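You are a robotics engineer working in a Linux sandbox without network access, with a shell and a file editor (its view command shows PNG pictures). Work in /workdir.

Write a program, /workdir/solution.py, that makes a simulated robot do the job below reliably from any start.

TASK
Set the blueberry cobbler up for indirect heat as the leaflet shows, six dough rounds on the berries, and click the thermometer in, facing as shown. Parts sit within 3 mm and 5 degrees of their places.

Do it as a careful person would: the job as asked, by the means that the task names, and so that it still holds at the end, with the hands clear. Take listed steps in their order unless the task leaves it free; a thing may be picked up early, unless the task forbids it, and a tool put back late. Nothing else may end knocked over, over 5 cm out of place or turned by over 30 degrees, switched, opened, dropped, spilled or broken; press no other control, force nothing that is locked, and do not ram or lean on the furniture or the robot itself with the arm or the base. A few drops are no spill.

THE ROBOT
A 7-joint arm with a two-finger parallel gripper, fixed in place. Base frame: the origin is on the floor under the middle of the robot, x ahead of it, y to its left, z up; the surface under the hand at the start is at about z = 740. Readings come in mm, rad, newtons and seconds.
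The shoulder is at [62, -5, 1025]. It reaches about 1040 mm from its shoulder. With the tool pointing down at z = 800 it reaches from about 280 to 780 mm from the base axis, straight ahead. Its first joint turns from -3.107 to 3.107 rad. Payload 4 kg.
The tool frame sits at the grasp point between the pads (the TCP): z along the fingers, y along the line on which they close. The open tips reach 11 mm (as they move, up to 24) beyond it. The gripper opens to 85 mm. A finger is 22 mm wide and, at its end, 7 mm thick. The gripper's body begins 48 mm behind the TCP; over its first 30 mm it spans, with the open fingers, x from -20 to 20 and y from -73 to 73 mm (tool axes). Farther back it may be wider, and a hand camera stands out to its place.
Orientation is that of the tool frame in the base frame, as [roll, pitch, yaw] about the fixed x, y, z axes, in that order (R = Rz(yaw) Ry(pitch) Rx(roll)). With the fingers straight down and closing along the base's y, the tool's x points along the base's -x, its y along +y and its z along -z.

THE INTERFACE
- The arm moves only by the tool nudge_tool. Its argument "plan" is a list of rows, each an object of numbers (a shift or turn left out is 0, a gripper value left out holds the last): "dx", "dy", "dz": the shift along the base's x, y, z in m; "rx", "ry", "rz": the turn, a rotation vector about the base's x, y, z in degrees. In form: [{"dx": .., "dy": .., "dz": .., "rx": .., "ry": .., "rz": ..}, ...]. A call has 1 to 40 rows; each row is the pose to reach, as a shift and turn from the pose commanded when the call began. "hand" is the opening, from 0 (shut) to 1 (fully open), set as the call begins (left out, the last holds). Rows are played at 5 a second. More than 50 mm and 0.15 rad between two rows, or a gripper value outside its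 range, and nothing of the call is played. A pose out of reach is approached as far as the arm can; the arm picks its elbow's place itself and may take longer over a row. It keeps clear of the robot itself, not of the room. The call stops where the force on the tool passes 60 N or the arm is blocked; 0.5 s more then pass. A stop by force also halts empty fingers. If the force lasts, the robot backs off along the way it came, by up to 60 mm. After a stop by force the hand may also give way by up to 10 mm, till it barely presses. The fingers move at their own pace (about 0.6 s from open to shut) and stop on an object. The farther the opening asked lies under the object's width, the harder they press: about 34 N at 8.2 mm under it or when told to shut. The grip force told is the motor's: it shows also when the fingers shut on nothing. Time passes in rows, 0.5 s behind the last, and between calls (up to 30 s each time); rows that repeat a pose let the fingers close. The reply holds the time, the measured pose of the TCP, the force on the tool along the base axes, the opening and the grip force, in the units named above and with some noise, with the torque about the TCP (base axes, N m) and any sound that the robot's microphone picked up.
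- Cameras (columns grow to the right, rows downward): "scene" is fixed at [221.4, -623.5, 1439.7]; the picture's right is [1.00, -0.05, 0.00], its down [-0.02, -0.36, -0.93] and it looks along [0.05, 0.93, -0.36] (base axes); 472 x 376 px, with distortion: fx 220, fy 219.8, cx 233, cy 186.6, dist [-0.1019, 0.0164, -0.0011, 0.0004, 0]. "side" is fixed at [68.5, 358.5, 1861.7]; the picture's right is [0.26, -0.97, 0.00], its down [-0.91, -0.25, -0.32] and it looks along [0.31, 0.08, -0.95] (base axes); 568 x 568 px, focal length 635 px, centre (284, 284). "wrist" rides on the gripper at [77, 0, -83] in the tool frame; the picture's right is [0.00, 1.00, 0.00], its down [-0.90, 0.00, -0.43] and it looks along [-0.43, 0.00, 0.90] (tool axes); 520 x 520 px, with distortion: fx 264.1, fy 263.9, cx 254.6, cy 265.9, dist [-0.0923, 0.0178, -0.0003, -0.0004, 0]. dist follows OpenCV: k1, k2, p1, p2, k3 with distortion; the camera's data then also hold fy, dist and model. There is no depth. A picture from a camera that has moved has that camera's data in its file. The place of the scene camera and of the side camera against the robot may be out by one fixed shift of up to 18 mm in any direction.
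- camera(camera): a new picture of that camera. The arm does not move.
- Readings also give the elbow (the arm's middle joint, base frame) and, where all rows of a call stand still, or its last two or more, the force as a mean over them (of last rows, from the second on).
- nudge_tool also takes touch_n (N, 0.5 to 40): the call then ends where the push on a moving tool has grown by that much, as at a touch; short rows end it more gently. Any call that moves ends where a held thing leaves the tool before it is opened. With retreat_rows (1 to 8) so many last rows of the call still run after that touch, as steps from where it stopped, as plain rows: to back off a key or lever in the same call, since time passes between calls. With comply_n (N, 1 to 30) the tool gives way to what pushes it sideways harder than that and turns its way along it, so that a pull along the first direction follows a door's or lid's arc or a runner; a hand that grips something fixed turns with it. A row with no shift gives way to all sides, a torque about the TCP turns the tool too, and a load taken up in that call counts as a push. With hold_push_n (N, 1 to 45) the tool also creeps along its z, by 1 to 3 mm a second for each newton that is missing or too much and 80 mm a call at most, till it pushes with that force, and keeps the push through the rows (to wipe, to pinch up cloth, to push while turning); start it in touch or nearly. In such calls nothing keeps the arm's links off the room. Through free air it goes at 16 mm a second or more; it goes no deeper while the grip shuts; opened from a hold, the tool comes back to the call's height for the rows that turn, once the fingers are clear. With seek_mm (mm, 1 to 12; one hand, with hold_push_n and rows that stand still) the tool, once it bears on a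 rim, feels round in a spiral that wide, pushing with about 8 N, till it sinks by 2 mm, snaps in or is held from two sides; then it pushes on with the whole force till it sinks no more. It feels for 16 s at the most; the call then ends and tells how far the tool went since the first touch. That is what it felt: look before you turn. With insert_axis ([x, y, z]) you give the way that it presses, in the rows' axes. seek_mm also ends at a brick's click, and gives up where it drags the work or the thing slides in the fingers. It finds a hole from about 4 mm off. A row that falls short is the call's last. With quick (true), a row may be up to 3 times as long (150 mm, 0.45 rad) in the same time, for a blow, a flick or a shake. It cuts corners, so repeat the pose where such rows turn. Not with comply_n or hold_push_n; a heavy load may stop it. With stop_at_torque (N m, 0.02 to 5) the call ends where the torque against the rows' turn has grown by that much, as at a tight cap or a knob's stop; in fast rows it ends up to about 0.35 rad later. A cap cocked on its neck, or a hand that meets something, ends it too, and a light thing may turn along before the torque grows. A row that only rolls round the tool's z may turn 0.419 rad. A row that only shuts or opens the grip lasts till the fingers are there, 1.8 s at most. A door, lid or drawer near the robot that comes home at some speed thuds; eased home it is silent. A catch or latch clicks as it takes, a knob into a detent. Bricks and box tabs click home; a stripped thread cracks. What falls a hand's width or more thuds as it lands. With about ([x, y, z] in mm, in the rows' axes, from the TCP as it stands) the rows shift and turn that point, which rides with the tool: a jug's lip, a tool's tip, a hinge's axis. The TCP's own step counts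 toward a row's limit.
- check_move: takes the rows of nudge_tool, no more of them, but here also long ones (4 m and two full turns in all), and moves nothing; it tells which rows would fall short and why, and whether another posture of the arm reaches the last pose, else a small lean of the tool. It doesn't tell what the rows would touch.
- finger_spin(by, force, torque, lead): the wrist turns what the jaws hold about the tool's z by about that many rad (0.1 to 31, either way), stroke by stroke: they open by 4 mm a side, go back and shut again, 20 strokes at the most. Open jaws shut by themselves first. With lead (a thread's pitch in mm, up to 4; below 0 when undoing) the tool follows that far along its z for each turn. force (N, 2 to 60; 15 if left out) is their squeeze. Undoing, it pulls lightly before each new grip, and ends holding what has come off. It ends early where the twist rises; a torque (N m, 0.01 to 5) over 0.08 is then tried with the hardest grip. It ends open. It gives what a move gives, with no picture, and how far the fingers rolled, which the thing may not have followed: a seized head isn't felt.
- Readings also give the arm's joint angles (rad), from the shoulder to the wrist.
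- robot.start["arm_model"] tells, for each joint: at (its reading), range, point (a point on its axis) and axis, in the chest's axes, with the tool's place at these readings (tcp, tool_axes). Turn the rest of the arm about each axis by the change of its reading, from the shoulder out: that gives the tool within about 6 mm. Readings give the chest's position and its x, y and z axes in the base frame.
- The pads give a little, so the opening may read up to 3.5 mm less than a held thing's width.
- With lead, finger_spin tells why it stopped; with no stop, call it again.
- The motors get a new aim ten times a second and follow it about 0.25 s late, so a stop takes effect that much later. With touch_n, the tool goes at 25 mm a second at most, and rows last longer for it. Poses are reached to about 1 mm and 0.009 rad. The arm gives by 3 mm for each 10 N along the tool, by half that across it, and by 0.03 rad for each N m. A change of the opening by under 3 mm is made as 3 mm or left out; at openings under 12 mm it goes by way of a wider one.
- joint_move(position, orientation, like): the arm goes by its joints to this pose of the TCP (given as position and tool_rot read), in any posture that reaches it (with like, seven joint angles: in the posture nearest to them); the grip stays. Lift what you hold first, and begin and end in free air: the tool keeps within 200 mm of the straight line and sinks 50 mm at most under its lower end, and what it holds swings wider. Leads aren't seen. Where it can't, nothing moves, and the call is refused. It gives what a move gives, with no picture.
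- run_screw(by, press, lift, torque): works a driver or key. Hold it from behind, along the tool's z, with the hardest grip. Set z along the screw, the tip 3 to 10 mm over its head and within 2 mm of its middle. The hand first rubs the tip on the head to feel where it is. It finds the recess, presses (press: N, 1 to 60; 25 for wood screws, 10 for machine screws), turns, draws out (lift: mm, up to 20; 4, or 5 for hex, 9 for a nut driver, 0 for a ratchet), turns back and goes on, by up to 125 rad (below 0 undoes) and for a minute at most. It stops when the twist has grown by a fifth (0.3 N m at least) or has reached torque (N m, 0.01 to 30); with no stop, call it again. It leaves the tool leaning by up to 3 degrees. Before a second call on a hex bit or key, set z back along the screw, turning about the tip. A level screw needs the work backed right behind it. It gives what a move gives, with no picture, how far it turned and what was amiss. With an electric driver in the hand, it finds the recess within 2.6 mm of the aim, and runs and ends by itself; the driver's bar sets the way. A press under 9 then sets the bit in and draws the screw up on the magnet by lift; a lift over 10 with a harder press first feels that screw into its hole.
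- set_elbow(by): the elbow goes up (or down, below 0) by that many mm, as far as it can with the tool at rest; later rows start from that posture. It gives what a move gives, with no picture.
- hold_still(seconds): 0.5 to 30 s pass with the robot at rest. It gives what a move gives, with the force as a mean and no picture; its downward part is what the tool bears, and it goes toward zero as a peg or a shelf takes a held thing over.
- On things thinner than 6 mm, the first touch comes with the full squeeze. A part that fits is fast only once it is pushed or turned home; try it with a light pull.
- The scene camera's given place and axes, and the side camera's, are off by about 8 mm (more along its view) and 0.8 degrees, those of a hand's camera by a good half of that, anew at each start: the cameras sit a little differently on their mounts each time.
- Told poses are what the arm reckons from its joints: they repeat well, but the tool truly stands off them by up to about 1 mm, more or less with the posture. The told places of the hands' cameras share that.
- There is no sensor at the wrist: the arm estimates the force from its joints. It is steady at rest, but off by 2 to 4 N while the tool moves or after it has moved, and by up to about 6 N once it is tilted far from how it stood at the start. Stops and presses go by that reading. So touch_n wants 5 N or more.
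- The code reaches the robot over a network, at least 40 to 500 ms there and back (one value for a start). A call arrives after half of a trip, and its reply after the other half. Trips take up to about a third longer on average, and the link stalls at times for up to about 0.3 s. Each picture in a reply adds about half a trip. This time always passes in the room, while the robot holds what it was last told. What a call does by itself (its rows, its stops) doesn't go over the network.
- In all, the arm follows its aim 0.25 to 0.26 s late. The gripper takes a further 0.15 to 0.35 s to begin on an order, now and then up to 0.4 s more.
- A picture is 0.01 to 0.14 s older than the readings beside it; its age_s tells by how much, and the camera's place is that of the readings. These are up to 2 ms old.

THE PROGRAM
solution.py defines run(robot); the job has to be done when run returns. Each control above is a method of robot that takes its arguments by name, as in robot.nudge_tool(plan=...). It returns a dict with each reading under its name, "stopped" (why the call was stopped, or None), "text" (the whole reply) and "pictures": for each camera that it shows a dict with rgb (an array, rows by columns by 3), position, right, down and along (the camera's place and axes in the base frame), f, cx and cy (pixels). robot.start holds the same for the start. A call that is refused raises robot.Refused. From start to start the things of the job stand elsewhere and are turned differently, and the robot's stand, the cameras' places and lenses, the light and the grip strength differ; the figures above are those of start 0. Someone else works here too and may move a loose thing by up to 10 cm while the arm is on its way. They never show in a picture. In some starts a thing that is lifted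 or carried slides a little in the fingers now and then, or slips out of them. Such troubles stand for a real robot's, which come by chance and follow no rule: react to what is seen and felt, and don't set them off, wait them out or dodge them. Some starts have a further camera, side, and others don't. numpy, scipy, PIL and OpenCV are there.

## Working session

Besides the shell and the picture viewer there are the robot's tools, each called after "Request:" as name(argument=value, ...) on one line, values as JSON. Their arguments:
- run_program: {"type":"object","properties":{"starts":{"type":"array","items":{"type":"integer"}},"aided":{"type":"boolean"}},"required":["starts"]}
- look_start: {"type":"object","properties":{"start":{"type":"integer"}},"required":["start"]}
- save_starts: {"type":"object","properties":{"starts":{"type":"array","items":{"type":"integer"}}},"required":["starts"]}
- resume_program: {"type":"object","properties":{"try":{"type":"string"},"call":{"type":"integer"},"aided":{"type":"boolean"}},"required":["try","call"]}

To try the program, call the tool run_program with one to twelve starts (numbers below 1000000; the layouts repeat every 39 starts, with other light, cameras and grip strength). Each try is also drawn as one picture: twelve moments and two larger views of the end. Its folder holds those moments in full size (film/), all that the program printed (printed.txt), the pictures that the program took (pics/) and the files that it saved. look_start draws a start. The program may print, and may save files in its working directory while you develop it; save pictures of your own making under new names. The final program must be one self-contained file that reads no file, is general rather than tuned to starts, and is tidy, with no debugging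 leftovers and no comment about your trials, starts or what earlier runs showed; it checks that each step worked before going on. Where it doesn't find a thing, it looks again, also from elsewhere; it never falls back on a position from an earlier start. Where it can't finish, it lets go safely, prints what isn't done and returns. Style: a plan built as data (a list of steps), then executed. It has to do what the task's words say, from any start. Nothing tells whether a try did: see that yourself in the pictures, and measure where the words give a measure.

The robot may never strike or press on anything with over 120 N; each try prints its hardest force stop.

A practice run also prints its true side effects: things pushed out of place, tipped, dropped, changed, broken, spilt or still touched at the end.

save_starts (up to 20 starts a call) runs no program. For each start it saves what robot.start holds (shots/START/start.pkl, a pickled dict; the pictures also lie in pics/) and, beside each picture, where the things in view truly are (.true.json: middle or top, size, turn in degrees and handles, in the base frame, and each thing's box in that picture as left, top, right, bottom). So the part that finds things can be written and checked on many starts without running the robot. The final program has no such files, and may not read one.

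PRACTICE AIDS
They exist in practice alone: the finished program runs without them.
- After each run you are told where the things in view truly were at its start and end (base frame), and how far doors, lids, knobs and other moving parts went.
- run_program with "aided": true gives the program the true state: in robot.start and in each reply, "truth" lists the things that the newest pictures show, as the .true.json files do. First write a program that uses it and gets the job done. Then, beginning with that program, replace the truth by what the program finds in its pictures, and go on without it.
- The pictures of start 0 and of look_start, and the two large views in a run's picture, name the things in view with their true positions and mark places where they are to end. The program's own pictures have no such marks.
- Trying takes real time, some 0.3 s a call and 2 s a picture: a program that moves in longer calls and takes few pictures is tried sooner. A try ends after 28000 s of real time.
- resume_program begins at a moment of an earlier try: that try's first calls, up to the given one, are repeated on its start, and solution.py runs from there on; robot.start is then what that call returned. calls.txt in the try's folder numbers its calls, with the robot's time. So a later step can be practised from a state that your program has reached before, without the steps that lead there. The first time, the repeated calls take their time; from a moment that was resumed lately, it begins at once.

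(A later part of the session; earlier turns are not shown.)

Request:
run_program(starts=[159,160,161,162,163,164,165,166,167,168], aided=false)

```text
start 159: the program ran to its end; ended at 853 s after 451 calls; force stops 0; side effects: none; picture: runs/057_start159/film.png
truly, at the start (base frame, mm): iron baking grate middle [452.0, -446.0, 757.0], turned 177.0 degrees; heat shield middle [763.0, -410.0, 750.0], turned -86.0 degrees; wire trivet middle [146.0, -566.0, 755.0], turned -121.0 degrees; blueberry dish middle [204.0, -243.0, 766.0], turned 174.0 degrees; dough round middle [588.0, -182.0, 756.0], turned -6.0 degrees; dough round middle [481.0, -210.0, 758.0], turned -160.0 degrees; dough round middle [389.0, -185.0, 758.0], turned -49.0 degrees; dough round middle [598.0, -281.0, 757.0], turned 90.0 degrees; dough round middle [468.0, -293.0, 758.0], turned 88.0 degrees; dough round middle [401.0, -280.0, 758.0], turned -68.0 degrees; grate thermometer middle [841.0, -329.0, 767.0], turned 105.0 degrees; floured board middle [479.0, -247.0, 744.0], turned 177.0 degrees; wooden block middle [735.0, -225.0, 751.0], turned -180.0 degrees
truly, at the end (base frame, mm): iron baking grate middle [452.0, -446.0, 757.0], turned 177.0 degrees; heat shield middle [467.0, -446.0, 767.0], turned -3.0 degrees; wire trivet middle [466.0, -447.0, 776.0], turned 177.0 degrees; blueberry dish middle [465.0, -448.0, 817.0], turned -3.0 degrees; dough round middle [466.0, -420.0, 835.0], turned -33.0 degrees; dough round middle [464.0, -476.0, 835.0], turned 145.0 degrees; dough round middle [411.0, -417.0, 835.0], turned -66.0 degrees; dough round middle [524.0, -422.0, 835.0], turned 58.0 degrees; dough round middle [520.0, -477.0, 835.0],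 turned 160.0 degrees; dough round middle [409.0, -473.0, 835.0], turned 5.0 degrees; grate thermometer middle [325.0, -361.0, 798.0], turned 177.0 degrees; floured board middle [479.0, -247.0, 744.0], turned 177.0 degrees; leaflet middle [503.0, -680.0, 873.0], turned 179.0 degrees; wooden block middle [735.0, -225.0, 751.0], turned -180.0 degrees
Trouble with the front left dough round: the dough round isn't in the fingers.
Trouble with the front left dough round: the dough round isn't in the fingers.
Done.

start 160: the program ran to its end; ended at 684 s after 358 calls; force stops 0; side effects: none; picture: runs/057_start160/film.png
truly, at the start (base frame, mm): iron baking grate middle [691.0, 158.0, 757.0], turned -91.0 degrees; heat shield middle [659.0, 466.0, 750.0], turned 96.0 degrees; wire trivet middle [792.0, -160.0, 755.0], turned -102.0 degrees; blueberry dish middle [488.0, -134.0, 766.0], turned -94.0 degrees; dough round middle [451.0, 314.0, 758.0], turned 25.0 degrees; dough round middle [425.0, 232.0, 757.0], turned 168.0 degrees; dough round middle [438.0, 86.0, 757.0], turned 72.0 degrees; dough round middle [511.0, 71.0, 754.0], turned 156.0 degrees; dough round middle [530.0, 205.0, 758.0], turned 2.0 degrees; dough round middle [443.0, 160.0, 758.0], turned 16.0 degrees; grate thermometer middle [456.0, 552.0, 748.0], turned -92.0 degrees; floured board middle [493.0, 205.0, 744.0], turned -90.0 degrees
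truly, at the end (base frame, mm): iron baking grate middle [691.0, 158.0, 757.0], turned -91.0 degrees; heat shield middle [692.0, 173.0, 767.0], turned 88.0 degrees; wire trivet middle [693.0, 173.0, 776.0], turned -91.0 degrees; blueberry dish middle [692.0, 173.0, 817.0], turned 89.0 degrees; dough round middle [666.0, 229.0, 835.0], turned 24.0 degrees; dough round middle [662.0, 116.0, 835.0], turned 55.0 degrees; dough round middle [721.0, 228.0, 835.0], turned 176.0 degrees; dough round middle [720.0, 172.0, 835.0], turned 172.0 degrees; dough round middle [664.0, 172.0, 835.0], turned -14.0 degrees; dough round middle [717.0, 116.0, 835.0], turned 120.0 degrees; grate thermometer middle [610.0, 29.0, 798.0], turned -91.0 degrees; floured board middle [493.0, 205.0, 744.0], turned -90.0 degrees; leaflet middle [928.0, 212.0, 873.0], turned -84.0 degrees; wooden block middle [475.0, 435.0, 751.0], turned -90.0 degrees
Trouble with the trivet in the shield: the trivet isn't in the fingers.
Trouble with the trivet in the shield: the trivet isn't in the fingers.
Trouble with the trivet in the shield: the trivet isn't in the fingers.
Trouble with the back left dough round: the dough round isn't in the fingers.
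Done.

start 161: the program ran to its end; ended at 645 s after 342 calls; force stops 0; side effects: none; picture: runs/057_start161/film.png
truly, at the start (base frame, mm): iron baking grate middle [505.0, 402.0, 757.0], turned -90.0 degrees; heat shield middle [461.0, 665.0, 750.0], turned -2.0 degrees; wire trivet middle [522.0, 55.0, 755.0], turned -92.0 degrees; blueberry dish middle [323.0, 117.0, 766.0], turned -88.0 degrees; dough round middle [223.0, 486.0, 757.0], turned 109.0 degrees; dough round middle [239.0, 412.0, 758.0], turned 126.0 degrees; dough round middle [323.0, 413.0, 758.0], turned -1.0 degrees; dough round middle [223.0, 325.0, 757.0], turned -144.0 degrees; dough round middle [298.0, 563.0, 750.0], turned -160.0 degrees; dough round middle [333.0, 312.0, 758.0], turned 13.0 degrees; grate thermometer middle [217.0, 558.0, 748.0], turned 39.0 degrees; floured board middle [293.0, 405.0, 744.0], turned -90.0 degrees; gas valve middle [415.0, -200.0, 764.0], turned -73.0 degrees; gas valve middle [485.0, -200.0, 764.0], turned -56.0 degrees; gas valve middle [345.0, -200.0, 764.0], turned -90.0 degrees
truly, at the end (base frame, mm): iron baking grate middle [505.0, 402.0, 757.0], turned -90.0 degrees; heat shield middle [506.0, 415.0, 767.0], turned 90.0 degrees; wire trivet middle [507.0, 416.0, 776.0], turned -90.0 degrees; blueberry dish middle [506.0, 417.0, 817.0], turned 89.0 degrees; dough round middle [532.0, 359.0, 835.0], turned 33.0 degrees; dough round middle [534.0, 415.0, 835.0], turned 73.0 degrees; dough round middle [477.0, 360.0, 835.0], turned 29.0 degrees; dough round middle [479.0, 473.0, 835.0], turned 125.0 degrees; dough round middle [534.0, 472.0, 835.0], turned -94.0 degrees; dough round middle [478.0, 417.0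, 835.0], turned -26.0 degrees; grate thermometer middle [426.0, 272.0, 798.0], turned -91.0 degrees; floured board middle [293.0, 405.0, 744.0], turned -90.0 degrees; leaflet middle [749.0, 446.0, 873.0], turned -82.0 degrees; wooden block middle [275.0, 635.0, 751.0], turned -90.0 degrees
Done.

start 162: the program ran to its end; ended at 573 s after 316 calls; force stops 0; side effects: none; picture: runs/057_start162/film.png
truly, at the start (base frame, mm): iron baking grate middle [612.0, -138.0, 757.0], turned -135.0 degrees; heat shield middle [770.0, 66.0, 750.0], turned -44.0 degrees; wire trivet middle [510.0, -484.0, 755.0], turned 133.0 degrees; blueberry dish middle [249.0, -244.0, 766.0], turned -144.0 degrees; dough round middle [562.0, 117.0, 756.0], turned -41.0 degrees; dough round middle [478.0, 54.0, 758.0], turned 49.0 degrees; dough round middle [413.0, 16.0, 758.0], turned -99.0 degrees; dough round middle [576.0, 26.0, 758.0], turned -71.0 degrees; dough round middle [517.0, -22.0, 758.0], turned -48.0 degrees; dough round middle [478.0, -73.0, 758.0], turned 24.0 degrees; grate thermometer middle [766.0, 267.0, 748.0], turned 38.0 degrees; gas valve middle [152.0, -506.0, 764.0], turned -118.0 degrees; gas valve middle [201.0, -555.0, 764.0], turned -101.0 degrees; gas valve middle [102.0, -456.0, 764.0], turned -135.0 degrees; sealing washer middle [133.0, -607.0, 762.0], turned -135.0 degrees
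truly, at the end (base frame, mm): iron baking grate middle [612.0, -138.0, 757.0], turned -135.0 degrees; heat shield middle [622.0, -127.0, 767.0], turned 45.0 degrees; wire trivet middle [622.0, -127.0, 776.0], turned -135.0 degrees; blueberry dish middle [621.0, -128.0, 817.0], turned 45.0 degrees; dough round middle [601.0, -108.0, 835.0], turned -96.0 degrees; dough round middle [642.0, -68.0, 835.0], turned 41.0 degrees; dough round middle [562.0, -148.0, 835.0], turned 170.0 degrees; dough round middle [642.0, -148.0, 835.0], turned -101.0 degrees; dough round middle [602.0, -186.0, 835.0], turned -56.0 degrees; dough round middle [681.0, -109.0, 835.0], turned 17.0 degrees; grate thermometer middle [464.0, -175.0, 798.0], turned -135.0 degrees; floured board middle [493.0, 6.0, 744.0], turned -140.0 degrees; leaflet middle [792.0, -303.0, 873.0], turned -127.0 degrees; wooden block middle [644.0, 184.0, 751.0], turned -135.0 degrees
Done.

start 163: the program ran to its end; ended at 492 s after 272 calls; force stops 0; side effects: none; picture: runs/057_start163/film.png
truly, at the start (base frame, mm): iron baking grate middle [385.0, -430.0, 757.0], turned -180.0 degrees; heat shield middle [653.0, -387.0, 750.0], turned -89.0 degrees; wire trivet middle [40.0, -568.0, 755.0], turned 59.0 degrees; blueberry dish middle [56.0, -242.0, 766.0], turned 178.0 degrees; dough round middle [458.0, -185.0, 758.0], turned -151.0 degrees; dough round middle [764.0, -229.0, 750.0], turned -87.0 degrees; dough round middle [300.0, -179.0, 756.0], turned 105.0 degrees; dough round middle [498.0, -285.0, 758.0], turned -149.0 degrees; dough round middle [406.0, -286.0, 758.0], turned -87.0 degrees; dough round middle [312.0, -255.0, 758.0], turned -63.0 degrees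; grate thermometer middle [573.0, -197.0, 748.0], turned -174.0 degrees; gas valve middle [-200.0, -435.0, 764.0], turned -146.0 degrees; gas valve middle [-200.0, -365.0, 764.0], turned -163.0 degrees; gas valve middle [-200.0, -295.0, 764.0], turned 180.0 degrees; leaflet middle [409.0, -682.0, 873.0], turned -173.0 degrees
truly, at the end (base frame, mm): iron baking grate middle [385.0, -430.0, 757.0], turned -180.0 degrees; heat shield middle [400.0, -430.0, 767.0], turned 0.0 degrees; wire trivet middle [401.0, -430.0, 776.0], turned 0.0 degrees; blueberry dish middle [399.0, -430.0, 817.0], turned -180.0 degrees; dough round middle [454.0, -401.0, 835.0], turned -127.0 degrees; dough round middle [399.0, -402.0, 835.0], turned -132.0 degrees; dough round middle [342.0, -402.0, 835.0], turned 0.0 degrees; dough round middle [455.0, -457.0, 835.0], turned 127.0 degrees; dough round middle [343.0, -457.0, 835.0], turned -86.0 degrees; dough round middle [399.0, -457.0, 835.0], turned -100.0 degrees; grate thermometer middle [254.0, -352.0, 798.0], turned -180.0 degrees; floured board middle [405.0, -249.0, 744.0], turned -179.0 degrees; leaflet middle [409.0, -682.0, 873.0], turned -173.0 degrees; wooden block middle [635.0, -225.0, 751.0], turned -180.0 degrees
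Done.

start 164: the program ran to its end; ended at 601 s after 333 calls; force stops 0; side effects: none; picture: runs/057_start164/film.png
truly, at the start (base frame, mm): iron baking grate middle [544.0, 455.0, 757.0], turned -91.0 degrees; heat shield middle [528.0, 754.0, 750.0], turned -171.0 degrees; wire trivet middle [583.0, 100.0, 755.0], turned -72.0 degrees; blueberry dish middle [368.0, 150.0, 766.0], turned -87.0 degrees; dough round middle [311.0, 513.0, 758.0], turned -142.0 degrees; dough round middle [397.0, 416.0, 758.0], turned 27.0 degrees; dough round middle [307.0, 330.0, 758.0], turned 75.0 degrees; dough round middle [398.0, 495.0, 758.0], turned -20.0 degrees; dough round middle [324.0, 814.0, 750.0], turned 112.0 degrees; dough round middle [400.0, 344.0, 758.0], turned 26.0 degrees; grate thermometer middle [381.0, 551.0, 753.0], turned -175.0 degrees; floured board middle [362.0, 419.0, 744.0], turned -89.0 degrees
truly, at the end (base frame, mm): iron baking grate middle [544.0, 455.0, 757.0], turned -91.0 degrees; heat shield middle [545.0, 469.0, 767.0], turned -91.0 degrees; wire trivet middle [546.0, 470.0, 776.0], turned -92.0 degrees; blueberry dish middle [545.0, 470.0, 817.0], turned 89.0 degrees; dough round middle [516.0, 415.0, 835.0], turned -160.0 degrees; dough round middle [574.0, 470.0, 835.0], turned -20.0 degrees; dough round middle [518.0, 527.0, 835.0], turned -61.0 degrees; dough round middle [572.0, 414.0, 835.0], turned -66.0 degrees; dough round middle [518.0, 472.0, 835.0], turned 43.0 degrees; dough round middle [575.0, 525.0, 835.0], turned 70.0 degrees; grate thermometer middle [464.0, 326.0, 798.0], turned -91.0 degrees; floured board middle [362.0, 419.0, 744.0], turned -89.0 degrees; leaflet middle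 [803.0, 478.0, 873.0], turned -98.0 degrees; wooden block middle [325.0, 685.0, 751.0], turned -90.0 degrees
Trouble with the dish on the trivet: the dish isn't in the fingers.
Done.

start 165: the program ran to its end; ended at 650 s after 364 calls; force stops 0; side effects: none; picture: runs/057_start165/film.png
truly, at the start (base frame, mm): iron baking grate middle [587.0, 384.0, 757.0], turned -85.0 degrees; heat shield middle [603.0, 690.0, 750.0], turned 84.0 degrees; wire trivet middle [651.0, 12.0, 755.0], turned -95.0 degrees; blueberry dish middle [442.0, 42.0, 766.0], turned 75.0 degrees; dough round middle [405.0, 568.0, 750.0], turned 140.0 degrees; dough round middle [356.0, 405.0, 758.0], turned -67.0 degrees; dough round middle [324.0, 322.0, 757.0], turned 13.0 degrees; dough round middle [430.0, 481.0, 758.0], turned -21.0 degrees; dough round middle [430.0, 405.0, 758.0], turned 2.0 degrees; dough round middle [420.0, 238.0, 750.0], turned -30.0 degrees; grate thermometer middle [503.0, 732.0, 748.0], turned -19.0 degrees; floured board middle [393.0, 405.0, 744.0], turned -90.0 degrees
truly, at the end (base frame, mm): iron baking grate middle [587.0, 384.0, 757.0], turned -85.0 degrees; heat shield middle [586.0, 398.0, 767.0], turned 95.0 degrees; wire trivet middle [587.0, 398.0, 776.0], turned -84.0 degrees; blueberry dish middle [586.0, 397.0, 817.0], turned -84.0 degrees; dough round middle [563.0, 339.0, 835.0], turned 175.0 degrees; dough round middle [609.0, 456.0, 835.0], turned -38.0 degrees; dough round middle [552.0, 450.0, 835.0], turned 56.0 degrees; dough round middle [614.0, 400.0, 835.0], turned -32.0 degrees; dough round middle [619.0, 343.0, 835.0], turned 0.0 degrees; dough round middle [558.0, 394.0, 835.0],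 turned -48.0 degrees; grate thermometer middle [522.0, 246.0, 798.0], turned -84.0 degrees; floured board middle [393.0, 405.0, 744.0], turned -90.0 degrees; leaflet middle [849.0, 407.0, 873.0], turned -86.0 degrees; wooden block middle [374.0, 683.0, 751.0], turned -82.0 degrees
Trouble with the front left dough round: the dough round isn't in the fingers.
Trouble with the back middle dough round: the dough round isn't in the fingers.
Done.

start 166: the program ran to its end; ended at 620 s after 334 calls; force stops 0; side effects: none; picture: runs/057_start166/film.png
truly, at the start (base frame, mm): iron baking grate middle [530.0, 435.0, 757.0], turned -90.0 degrees; heat shield middle [565.0, 739.0, 750.0], turned 14.0 degrees; wire trivet middle [550.0, 143.0, 755.0], turned -90.0 degrees; blueberry dish middle [383.0, 81.0, 766.0], turned 85.0 degrees; dough round middle [290.0, 376.0, 758.0], turned -76.0 degrees; dough round middle [348.0, 764.0, 750.0], turned 37.0 degrees; dough round middle [279.0, 294.0, 754.0], turned 154.0 degrees; dough round middle [381.0, 497.0, 758.0], turned -103.0 degrees; dough round middle [372.0, 600.0, 750.0], turned 10.0 degrees; dough round middle [371.0, 353.0, 758.0], turned 26.0 degrees; grate thermometer middle [242.0, 680.0, 747.0], turned 81.0 degrees; floured board middle [333.0, 429.0, 744.0], turned -89.0 degrees; leaflet middle [765.0, 395.0, 873.0], turned -83.0 degrees
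truly, at the end (base frame, mm): iron baking grate middle [530.0, 435.0, 757.0], turned -90.0 degrees; heat shield middle [529.0, 450.0, 767.0], turned 90.0 degrees; wire trivet middle [529.0, 450.0, 776.0], turned -90.0 degrees; blueberry dish middle [529.0, 450.0, 817.0], turned -90.0 degrees; dough round middle [501.0, 394.0, 835.0], turned -77.0 degrees; dough round middle [557.0, 393.0, 835.0], turned -99.0 degrees; dough round middle [501.0, 450.0, 835.0], turned -94.0 degrees; dough round middle [558.0, 506.0, 835.0], turned -119.0 degrees; dough round middle [558.0, 449.0, 835.0], turned -43.0 degrees; dough round middle [502.0, 505.0, 835.0], turned 26.0 degrees; grate thermometer middle [452.0, 304.0, 798.0], turned -89.0 degrees; floured board middle [333.0, 429.0, 744.0], turned -89.0 degrees; leaflet middle [765.0, 395.0, 873.0], turned -83.0 degrees; wooden block middle [325.0, 685.0, 751.0], turned -90.0 degrees
Trouble with the trivet in the shield: the trivet isn't in the fingers.
Done.

start 167: the program ran to its end; ended at 794 s after 382 calls; force stops 0; side effects: none; picture: runs/057_start167/film.png
truly, at the start (base frame, mm): iron baking grate middle [593.0, -449.0, 757.0], turned -179.0 degrees; heat shield middle [894.0, -420.0, 750.0], turned 0.0 degrees; wire trivet middle [240.0, -530.0, 755.0], turned -85.0 degrees; blueberry dish middle [281.0, -269.0, 766.0], turned -173.0 degrees; dough round middle [710.0, -207.0, 758.0], turned 115.0 degrees; dough round middle [605.0, -217.0, 758.0], turned -156.0 degrees; dough round middle [491.0, -194.0, 758.0], turned 32.0 degrees; dough round middle [682.0, -289.0, 758.0], turned -110.0 degrees; dough round middle [606.0, -291.0, 758.0], turned -87.0 degrees; dough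 round middle [530.0, -292.0, 758.0], turned -64.0 degrees; grate thermometer middle [794.0, -185.0, 748.0], turned -78.0 degrees; floured board middle [605.0, -254.0, 744.0], turned -179.0 degrees; wooden block middle [835.0, -225.0, 751.0], turned -180.0 degrees
truly, at the end (base frame, mm): iron baking grate middle [593.0, -449.0, 757.0], turned -179.0 degrees; heat shield middle [607.0, -449.0, 767.0], turned 1.0 degrees; wire trivet middle [607.0, -450.0, 776.0], turned 1.0 degrees; blueberry dish middle [607.0, -450.0, 817.0], turned 1.0 degrees; dough round middle [551.0, -478.0, 835.0], turned 85.0 degrees; dough round middle [664.0, -477.0, 835.0], turned -124.0 degrees; dough round middle [606.0, -422.0, 835.0], turned 10.0 degrees; dough round middle [550.0, -422.0, 835.0], turned -124.0 degrees; dough round middle [608.0, -478.0, 835.0], turned -117.0 degrees; dough round middle [662.0, -420.0, 835.0], turned -70.0 degrees; grate thermometer middle [461.0, -373.0, 798.0], turned -178.0 degrees; floured board middle [605.0, -254.0, 744.0], turned -179.0 degrees; leaflet middle [589.0, -703.0, 873.0], turned -173.0 degrees; wooden block middle [835.0, -225.0, 751.0], turned -180.0 degrees
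Done.

start 168: the program ran to its end; ended at 1224 s after 548 calls; force stops 0; side effects: cb round1 on the floor; picture: runs/057_start168/film.png
truly, at the start (base frame, mm): iron baking grate middle [497.0, 362.0, 757.0], turned -93.0 degrees; heat shield middle [489.0, 725.0, 750.0], turned 13.0 degrees; wire trivet middle [599.0, -5.0, 755.0], turned -89.0 degrees; blueberry dish middle [296.0, 110.0, 766.0], turned -94.0 degrees; dough round middle [256.0, 481.0, 758.0], turned -90.0 degrees; dough round middle [256.0, 405.0, 758.0], turned -67.0 degrees; dough round middle [253.0, 300.0, 758.0], turned 45.0 degrees; dough round middle [338.0, 484.0, 758.0], turned -49.0 degrees; dough round middle [265.0, 560.0, 750.0], turned 74.0 degrees; dough round middle [335.0, 309.0, 758.0], turned 136.0 degrees; grate thermometer middle [262.0, 744.0, 748.0], turned 151.0 degrees; floured board middle [293.0, 405.0, 744.0], turned -90.0 degrees; leaflet middle [720.0, 385.0, 873.0], turned -92.0 degrees
truly, at the end (base frame, mm): iron baking grate middle [497.0, 362.0, 757.0], turned -93.0 degrees; heat shield middle [497.0, 375.0, 767.0], turned 87.0 degrees; wire trivet middle [498.0, 375.0, 776.0], turned -93.0 degrees; blueberry dish middle [497.0, 375.0, 817.0], turned -93.0 degrees; dough round middle [525.0, 373.0, 835.0], turned 24.0 degrees; dough round middle [-144.0, 821.0, 22.0], turned 151.0 degrees; dough round middle [480.0, 437.0, 835.0], turned 35.0 degrees; dough round middle [467.0, 320.0, 835.0], turned -67.0 degrees; dough round middle [265.0, 560.0, 750.0], turned 74.0 degrees; dough round middle [469.0, 376.0, 835.0], turned 97.0 degrees; grate thermometer middle [262.0, 744.0, 748.0], turned 151.0 degrees; floured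 board middle [291.0, 405.0, 744.0], turned -90.0 degrees; leaflet middle [720.0, 385.0, 873.0], turned -92.0 degrees; wooden block middle [275.0, 635.0, 751.0], turned -90.0 degrees
Trouble with the back middle dough round: the dough round isn't in the fingers.
Trouble with the back middle dough round: the dough round isn't in the fingers.
Trouble with the back middle dough round: the dough round isn't in the fingers.
Trouble with the back left dough round: the dough round isn't in the fingers.
Trouble with the back left dough round: the dough round isn't to be found.
Trouble with the back left dough round: the dough round isn't to be found.
Trouble with the back left dough round: the dough round isn't to be found.
Trouble with the back left dough round: the dough round isn't to be found.
Trouble with the back left dough round: the dough round isn't to be found.
Trouble with the back left dough round: the dough round isn't to be found.
Trouble with the back left dough round: the dough round isn't to be found.
Not done: the back left dough round; the back right dough round; a look over the six rounds; the thermometer clicked in, facing the front; the last look over the cobbler.
```

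```bash
cd /workdir; cat > dev/r057.txt <<'E'
159 | 452 -446 177 | 467 -446 -3 | 466 -447 177 | 465 -448 -3 | 466 -420 464 -476 411 -417 524 -422 520 -477 409 -473 | 325 -361 177
160 | 691 158 -91 | 692 173 88 | 693 173 -91 | 692 173 89 | 666 229 662 116 721 228 720 172 664 172 717 116 | 610 29 -91
161 | 505 402 -90 | 506 415 90 | 507 416 -90 | 506 417 89 | 532 359 534 415 477 360 479 473 534 472 478 417 | 426 272 -91
162 | 612 -138 -135 | 622 -127 45 | 622 -127 -135 | 621 -128 45 | 601 -108 642 -68 562 -148 642 -148 602 -186 681 -109 | 464 -175 -135
163 | 385 -430 -180 | 400 -430 0 | 401 -430 0 | 399 -430 -180 | 454 -401 399 -402 342 -402 455 -457 343 -457 399 -457 | 254 -352 -180
164 | 544 455 -91 | 545 469 -91 | 546 470 -92 | 545 470 89 | 516 415 574 470 518 527 572 414 518 472 575 525 | 464 326 -91
165 | 587 384 -85 | 586 398 95 | 587 398 -84 | 586 397 -84 | 563 339 609 456 552 450 614 400 619 343 558 394 | 522 246 -84
166 | 530 435 -90 | 529 450 90 | 529 450 -90 | 529 450 -90 | 501 394 557 393 501 450 558 506 558 449 502 505 | 452 304 -89
167 | 593 -449 -179 | 607 -449 1 | 607 -450 1 | 607 -450 1 | 551 -478 664 -477 606 -422 550 -422 608 -478 662 -420 | 461 -373 -178
E
cat dev/chk.py; python3 dev/chk.py < dev/r057.txt; cmp solution.py dev/final_056.py && echo same; wc solution.py; ls
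```

```text
"""stdin lines: start | gx gy ga | sx sy sa | tx ty ta | dx dy da | 12 round coords | thx thy tha"""
import sys, numpy as np
for l in sys.stdin:
    if not l.strip(): continue
    n,g,s,t,d,r,h=[np.array(p.split(),float) for p in l.split('|')]
    a=np.radians(g[2]); R=np.array([[np.cos(a),np.sin(a)],[-np.sin(a),np.cos(a)]])
    L=lambda p:R@(p[:2]-g[:2])+(14,0)
    A=lambda p,m=180:(p[2]-g[2]+m/2)%m-m/2
    rs=[L(p) for p in r.reshape(6,2)]; sp=[(np.clip(np.round(p[0]/56),-1,1)*56,np.sign(p[1])*28) for p in rs]
    assert len(set(sp))==6
    rd=[np.hypot(*(p-q)) for p,q in zip(rs,sp)]; rel=[np.hypot(*(p-q-L(d))) for p,q in zip(rs,sp)]
    print(int(n[0]),'shield %.1f a%d trivet %.1f a%d dish %.1f a%d (on trivet %.1f) rounds max %.1f (in dish %.1f) thermo %.1f a%d'%(np.hypot(*L(s)),A(s),np.hypot(*L(t)),A(t),np.hypot(*L(d)),A(d),np.hypot(*(L(d)-L(t))),max(rd),max(rel),np.hypot(*(L(h)-(144.5,-78))),A(h,360)))
159 shield 1.3 a0 trivet 0.3 a0 dish 1.6 a0 (on trivet 1.4) rounds max 1.9 (in dish 2.0) thermo 0.8 a0
160 shield 1.3 a-1 trivet 2.0 a0 dish 1.3 a0 (on trivet 1.0) rounds max 1.8 (in dish 2.1) thermo 0.7 a0
161 shield 1.4 a0 trivet 2.0 a0 dish 1.4 a-1 (on trivet 1.4) rounds max 2.2 (in dish 2.8) thermo 1.1 a-1
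162 shield 1.1 a0 trivet 1.1 a0 dish 0.9 a0 (on trivet 1.4) rounds max 1.5 (in dish 1.6) thermo 0.6 a0
163 shield 1.0 a0 trivet 2.0 a0 dish 0.0 a0 (on trivet 2.0) rounds max 1.4 (in dish 1.4) thermo 0.5 a0
164 shield 0.8 a0 trivet 2.0 a-1 dish 1.3 a0 (on trivet 1.0) rounds max 3.1 (in dish 1.8) thermo 0.3 a0
165 shield 0.2 a0 trivet 1.2 a1 dish 1.0 a1 (on trivet 1.4) rounds max 1.7 (in dish 1.3) thermo 1.8 a1
166 shield 1.4 a0 trivet 1.4 a0 dish 1.4 a0 (on trivet 0.0) rounds max 1.4 (in dish 1.4) thermo 0.5 a1
167 shield 0.2 a0 trivet 1.2 a0 dish 1.2 a0 (on trivet 0.0) rounds max 1.4 (in dish 1.1) thermo 0.3 a1
same
 1860 11863 94077 solution.py
build.py
dev
pics
runs
shots
solution.py
src
start0
```

```bash
cd /workdir; cat dev/t90.py; echo ------; cat dev/t89.py; echo -----; cat dev/t92.py; ls -d */057* 2>/dev/null; ls tries 2>/dev/null | tail -15
```

```text
exec(open('/workdir/dev/lib.py').read())
import json
run=sys.argv[1]
def pic_of(f):
    j=json.load(open(f[:-4]+'.json')); j['rgb']=cv2.imread(f)[...,::-1]; return j
for f in sorted(glob.glob(f'/workdir/runs/{run}/pics/*_wrist.png')):
    n=int(os.path.basename(f).split('_')[0])
    s=Shot(pic_of(f),85,None); print(n,place(s.tool).round(0).astype(int),round(180-tilt(s.tool)),round(heading(s.tool[:3,1])),end=' | ')
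------
"""t89 RUN FROM TO [size] -> sheet of a run's wrist pictures, with tool places"""
exec(open('/workdir/dev/lib.py').read())
import json
run,a,b=sys.argv[1],int(sys.argv[2]),int(sys.argv[3]); z=int(sys.argv[4]) if len(sys.argv)>4 else 320
def pic_of(f):
    j=json.load(open(f[:-4]+'.json')); j['rgb']=cv2.imread(f)[...,::-1]; return j
ims=[]
for f in sorted(glob.glob(f'/workdir/runs/{run}/pics/*_wrist.png')):
    n=int(os.path.basename(f).split('_')[0])
    if a<=n<=b:
        s=Shot(pic_of(f),85,None); print(n,place(s.tool).round(1),'tilt',round(180-tilt(s.tool)),'yaw',round(heading(s.tool[:3,1])))
        im=cv2.resize(s.rgb.astype('u1'),(z,z),interpolation=cv2.INTER_AREA); cv2.putText(im,str(n),(3,14),0,.5,(255,0,255),1); ims.append(im)
sheet(ims,min(len(ims),1300//z))
-----
import cv2,numpy as np,sys
rows=[]
for spec in sys.argv[1:]:
    run,ns=spec.split(':'); ims=[]
    for n in ns.split(','):
        im=cv2.resize(cv2.imread(f'/workdir/runs/{run}/pics/{int(n):03d}_wrist.png'),(230,230),interpolation=cv2.INTER_AREA)
        cv2.putText(im,f'{run[-3:]}/{n}',(3,14),0,.5,(255,0,255),1); ims.append(im)
    rows.append(np.hstack(ims))
w=max(r.shape[1] for r in rows); rows=[np.pad(r,((0,4),(0,w-r.shape[1]),(0,0))) for r in rows]
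if len(rows)>5:
    rows+= [rows[0]*0]*(len(rows)%2); h=len(rows)//2; rows=[np.hstack([a,a[:,:8]*0+255,b]) for a,b in zip(rows[:h],rows[h:])]
cv2.imwrite('/workdir/dev/v2.png',np.vstack(rows))
runs/057_start159
runs/057_start160
runs/057_start161
runs/057_start162
runs/057_start163
runs/057_start164
runs/057_start165
runs/057_start166
runs/057_start167
runs/057_start168
```

```bash
cd /workdir; cat runs/057_start168/printed.txt; python3 dev/t90.py 057_start168; echo; ls runs/057_start168
```

```text
Trouble with the back middle dough round: the dough round isn't in the fingers.
Trouble with the back middle dough round: the dough round isn't in the fingers.
Trouble with the back middle dough round: the dough round isn't in the fingers.
Trouble with the back left dough round: the dough round isn't in the fingers.
Trouble with the back left dough round: the dough round isn't to be found.
Trouble with the back left dough round: the dough round isn't to be found.
Trouble with the back left dough round: the dough round isn't to be found.
Trouble with the back left dough round: the dough round isn't to be found.
Trouble with the back left dough round: the dough round isn't to be found.
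Trouble with the back left dough round: the dough round isn't to be found.
Trouble with the back left dough round: the dough round isn't to be found.
Not done: the back left dough round; the back right dough round; a look over the six rounds; the thermometer clicked in, facing the front; the last look over the cobbler.
0 [ 447  308 1033] 0 90 | 3 [ 490  115 1132] 25 -75 | 6 [472 415 988] 10 -151 | 8 [356 388 942] 35 -101 | 11 [454 322 988] 10 -51 | 13 [504 378 996] 10 -6 | 16 [545 317 989] 10 44 | 19 [ 412   53 1067] 10 -81 | 21 [ 314  322 1067] 10 -38 | 24 [ 380  593 1067] 10 -29 | 27 [448 656 908] 16 -30 | 31 [500 645 822] 24 -77 | 33 [500 645 793] 24 -78 | 38 [499 644 832] 24 -77 | 42 [575 361 843] 24 -3 | 50 [436 378 963] 10 -93 | 52 [536  -3 925] 10 -91 | 56 [597  -6 833] 0 -88 | 58 [598  -6 806] 0 -88 | 63 [597  -6 844] 0 -88 | 67 [496 374 845] 0 -93 | 75 [436 378 963] 10 -93 | 78 [434 376 943] 10 -93 | 80 [451 332 947] 10 -50 | 83 [497 372 855] 0 -93 | 85 [497 372 827] 0 -93 | 90 [497 372 864] 0 -94 | 93 [496 374 845] 0 -93 | 101 [436 378 963] 10 -93 | 103 [435 376 942] 10 -93 | 106 [265  56 947] 10 -30 | 109 [372 104 846] 13 -4 | 111 [366 103 818] 13 -4 | 116 [362 104 857] 13 -4 | 120 [562 369 888] 13 -3 | 128 [436 378 963] 10 -93 | 130 [310 383 921] 30 -93 | 132 [338 222 864] 10 -42 | 135 [248 301 863] 10 -41 | 138 [334 306 832] 0 -45 | 140 [334 307 797] 0 -45 | 147 [334 307 821] 0 -45 | 154 [469 375 859] 0 -85 | 158 [435 377 963] 10 -93 | 160 [464 288 941] 10 -47 | 163 [383 377 940] 10 -47 | 166 [469 374 909] 0 -86 | 168 [470 374 874] 0 -85 | 177 [467 376 859] 0 -86 | 181 [436 378 963] 10 -93 | 184 [269 214 864] 10 -33 | 186 [168 279 863] 10 -33 | 189 [252 297 834] 3 -37 | 191 [252 298 796] 0 -37 | 202 [472 431 859] 0 -48 | 207 [436 378 963] 10 -93 | 209 [359 400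 863] 10 -30 | 211 [253 459 864] 10 -30 | 214 [337 483 832] 0 -30 | 216 [337 482 796] 0 -30 | 228 [465 318 860] 0 -48 | 233 [435 378 963] 10 -93 | 235 [287 400 863] 10 -22 | 237 [176 445 864] 10 -22 | 240 [256 479 834] 1 -30 | 243 [255 479 798] 0 -30 | 248 [492 384 900] 0 -79 | 252 [487 297 980] 10 -48 | 254 [407 388 980] 10 -48 | 259 [369 355 835] 10 -73 | 261 [295 398 836] 10 -38 | 265 [378 409 816] 12 90 | 275 [568 -45 790] 68 173 | 281 [511 -88 876] 10 -133 | 283 [512  -2 877] 10 -98 | 287 [570 -61 829] 7 159 | 291 [563 -60 818] 8 160 | 294 [603 -48 791] 54 174 | 304 [547 -84 864] 10 -132 | 306 [547   2 864] 10 -97 | 309 [597 -68 823] 6 -105 | 312 [600 -62 789] 0 -105 | 317 [599 -61 814] 1 -105 | 322 [548 -80 896] 10 -131 | 324 [546   5 895] 10 -97 | 326 [550 -79 854] 10 -131 | 328 [548   7 854] 10 -96 | 331 [600 -66 822] 6 -105 | 334 [603 -59 789] 0 -105 | 344 [524 373 859] 0 -86 | 348 [436 378 964] 10 -93 | 350 [514 286 941] 10 -51 | 352 [439 380 940] 10 -51 | 354 [281 322 864] 10 -26 | 357 [174 374 863] 10 -25 | 360 [256 404 834] 4 -23 | 362 [254 403 797] 0 -22 | 367 [444 420 900] 0 23 | 371 [447 334 981] 10 -42 | 373 [358 415 981] 10 -42 | 376 [404 375 986] 10 -42 | 378 [604 142 876] 10 -69 | 380 [584 225 875] 10 -34 | 384 [460 214 892] 10 -54 | 386 [389 312 892] 10 -54 | 390 [529 279 894] 10 -53 | 393 [522 380 906] 17 -20 | 397 [494 625 968] 22 -35 | 399 [294 643 986] 10 -20 | 401 [246 320 985] 10 -30 | 403 [235  -1 985] 10 -44 | 405 [524  -4 985] 10 -90 | 407 [449 322 985] 10 -50 | 409 [447 334 981] 10 -42 | 412 [358 415 980] 10 -42 | 414 [403 375 986] 10 -42 | 416 [606 140 874] 10 -69 | 418 [586 224 873] 10 -34 | 422 [454 214 887] 10 -54 | 424 [383 310 887] 10 -54 | 429 [494 626 968] 22 -34 | 431 [294 644 986] 10 -20 | 433 [245 320 986] 10 -30 | 435 [235  -2 985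] 10 -44 | 437 [524  -5 985] 10 -91 | 439 [449 322 985] 10 -51 | 441 [447 335 981] 10 -42 | 443 [359 414 981] 10 -42 | 445 [403 375 985] 10 -42 | 448 [606 139 872] 10 -69 | 450 [586 223 872] 10 -35 | 454 [531 280 891] 10 -53 | 456 [523 381 902] 17 -20 | 458 [500 163 887] 10 -62 | 460 [453 275 892] 4 -62 | 462 [494 626 968] 22 -35 | 464 [294 643 986] 10 -20 | 467 [246 319 986] 10 -30 | 469 [235  -2 985] 10 -44 | 471 [524  -5 985] 10 -91 | 473 [449 322 986] 10 -50 | 475 [499 163 886] 10 -62 | 477 [451 275 892] 4 -62 | 479 [473 225 985] 10 -61 | 481 [460 311 901] 10 -45 | 483 [376 395 900] 10 -45 | 486 [484 395 896] 4 -41 | 490 [387 466 890] 10 -41 | 492 [493 626 967] 22 -35 | 494 [294 644 985] 10 -20 | 496 [246 320 986] 10 -30 | 498 [235  -1 985] 10 -44 | 500 [524  -5 985] 10 -91 | 502 [448 322 985] 10 -50 | 504 [499 164 887] 10 -62 | 506 [452 275 892] 4 -62 | 509 [472 225 986] 10 -61 | 511 [484 390 898] 4 -41 | 515 [387 461 893] 10 -41 | 517 [493 626 967] 22 -35 | 519 [295 643 985] 10 -20 | 521 [246 320 985] 10 -30 | 523 [235  -2 985] 10 -44 | 525 [524  -5 985] 10 -90 | 527 [449 322 985] 10 -50 | 529 [499 164 886] 10 -62 | 531 [452 275 893] 4 -62 | 534 [473 225 985] 10 -61 | 536 [497 479 896] 10 -37 | 540 [402 550 827] 10 -37 | 544 [484 395 898] 4 -41 | 548 [386 465 892] 10 -41 | 550 [493 627 967] 22 -35 | 552 [295 643 985] 10 -20 | 554 [246 320 985] 10 -30 | 556 [235  -2 985] 10 -44 | 559 [523  -4 985] 10 -90 | 561 [449 322 985] 10 -50 | 563 [499 163 886] 10 -62 | 565 [452 275 892] 4 -62 | 567 [472 225 986] 10 -61 | 569 [510 477 895] 10 -38 | 573 [415 551 826] 10 -38 | 577 [399 184 814] 10 -53 | 579 [326 279 814] 10 -52 | 584 [461 303 914] 10 -46 | 586 [376 389 914] 10 -46 | 588 [478 382 898] 10 -42 | 590 [389 462 898] 10 -41 | 592 [493 626 967] 22 -35 | 594 [294 643 985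] 10 -20 | 596 [246 320 985] 10 -30 | 598 [235  -2 985] 10 -44 | 600 [523  -5 985] 10 -90 | 602 [449 321 985] 10 -50 | 
calls.txt
film
film.png
pics
printed.txt
solution.py
```

```bash
cd /workdir; python3 dev/t92.py 057_start168:216,228,233,243,248,252 057_start168:254,265,275,294,312,317 057_start168:334,344,348,362,367,371 057_start168:373,376,378,380,384,386; grep -n -E "^ *(21[5-9]|22[0-9]|24[2-9]|36[1-9]) " runs/057_start168/calls.txt | cut -c1-260
```

```text
215:215 419.4 s nudge_tool
216:216 422.0 s joint_move
217:217 422.2 s camera
218:218 424.3 s nudge_tool
219:219 424.5 s camera
220:220 435.1 s nudge_tool
221:221 437.7 s joint_move
222:222 439.2 s nudge_tool
223:223 439.5 s camera
224:224 442.1 s joint_move
225:225 442.4 s camera
226:226 456.8 s nudge_tool
227:227 463.8 s joint_move
228:228 464.0 s camera
229:229 467.9 s nudge_tool
242:242 503.4 s nudge_tool
243:243 503.6 s camera
244:244 506.3 s joint_move
245:245 506.5 s camera
246:246 523.3 s nudge_tool
247:247 528.9 s joint_move
248:248 529.2 s camera
249:249 532.7 s nudge_tool
361:361 759.1 s joint_move
362:362 759.4 s camera
363:363 764.5 s nudge_tool
364:364 764.8 s camera
365:365 766.8 s nudge_tool
366:366 767.1 s camera
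367:367 776.2 s nudge_tool
368:368 776.5 s camera
369:369 781.7 s joint_move
```

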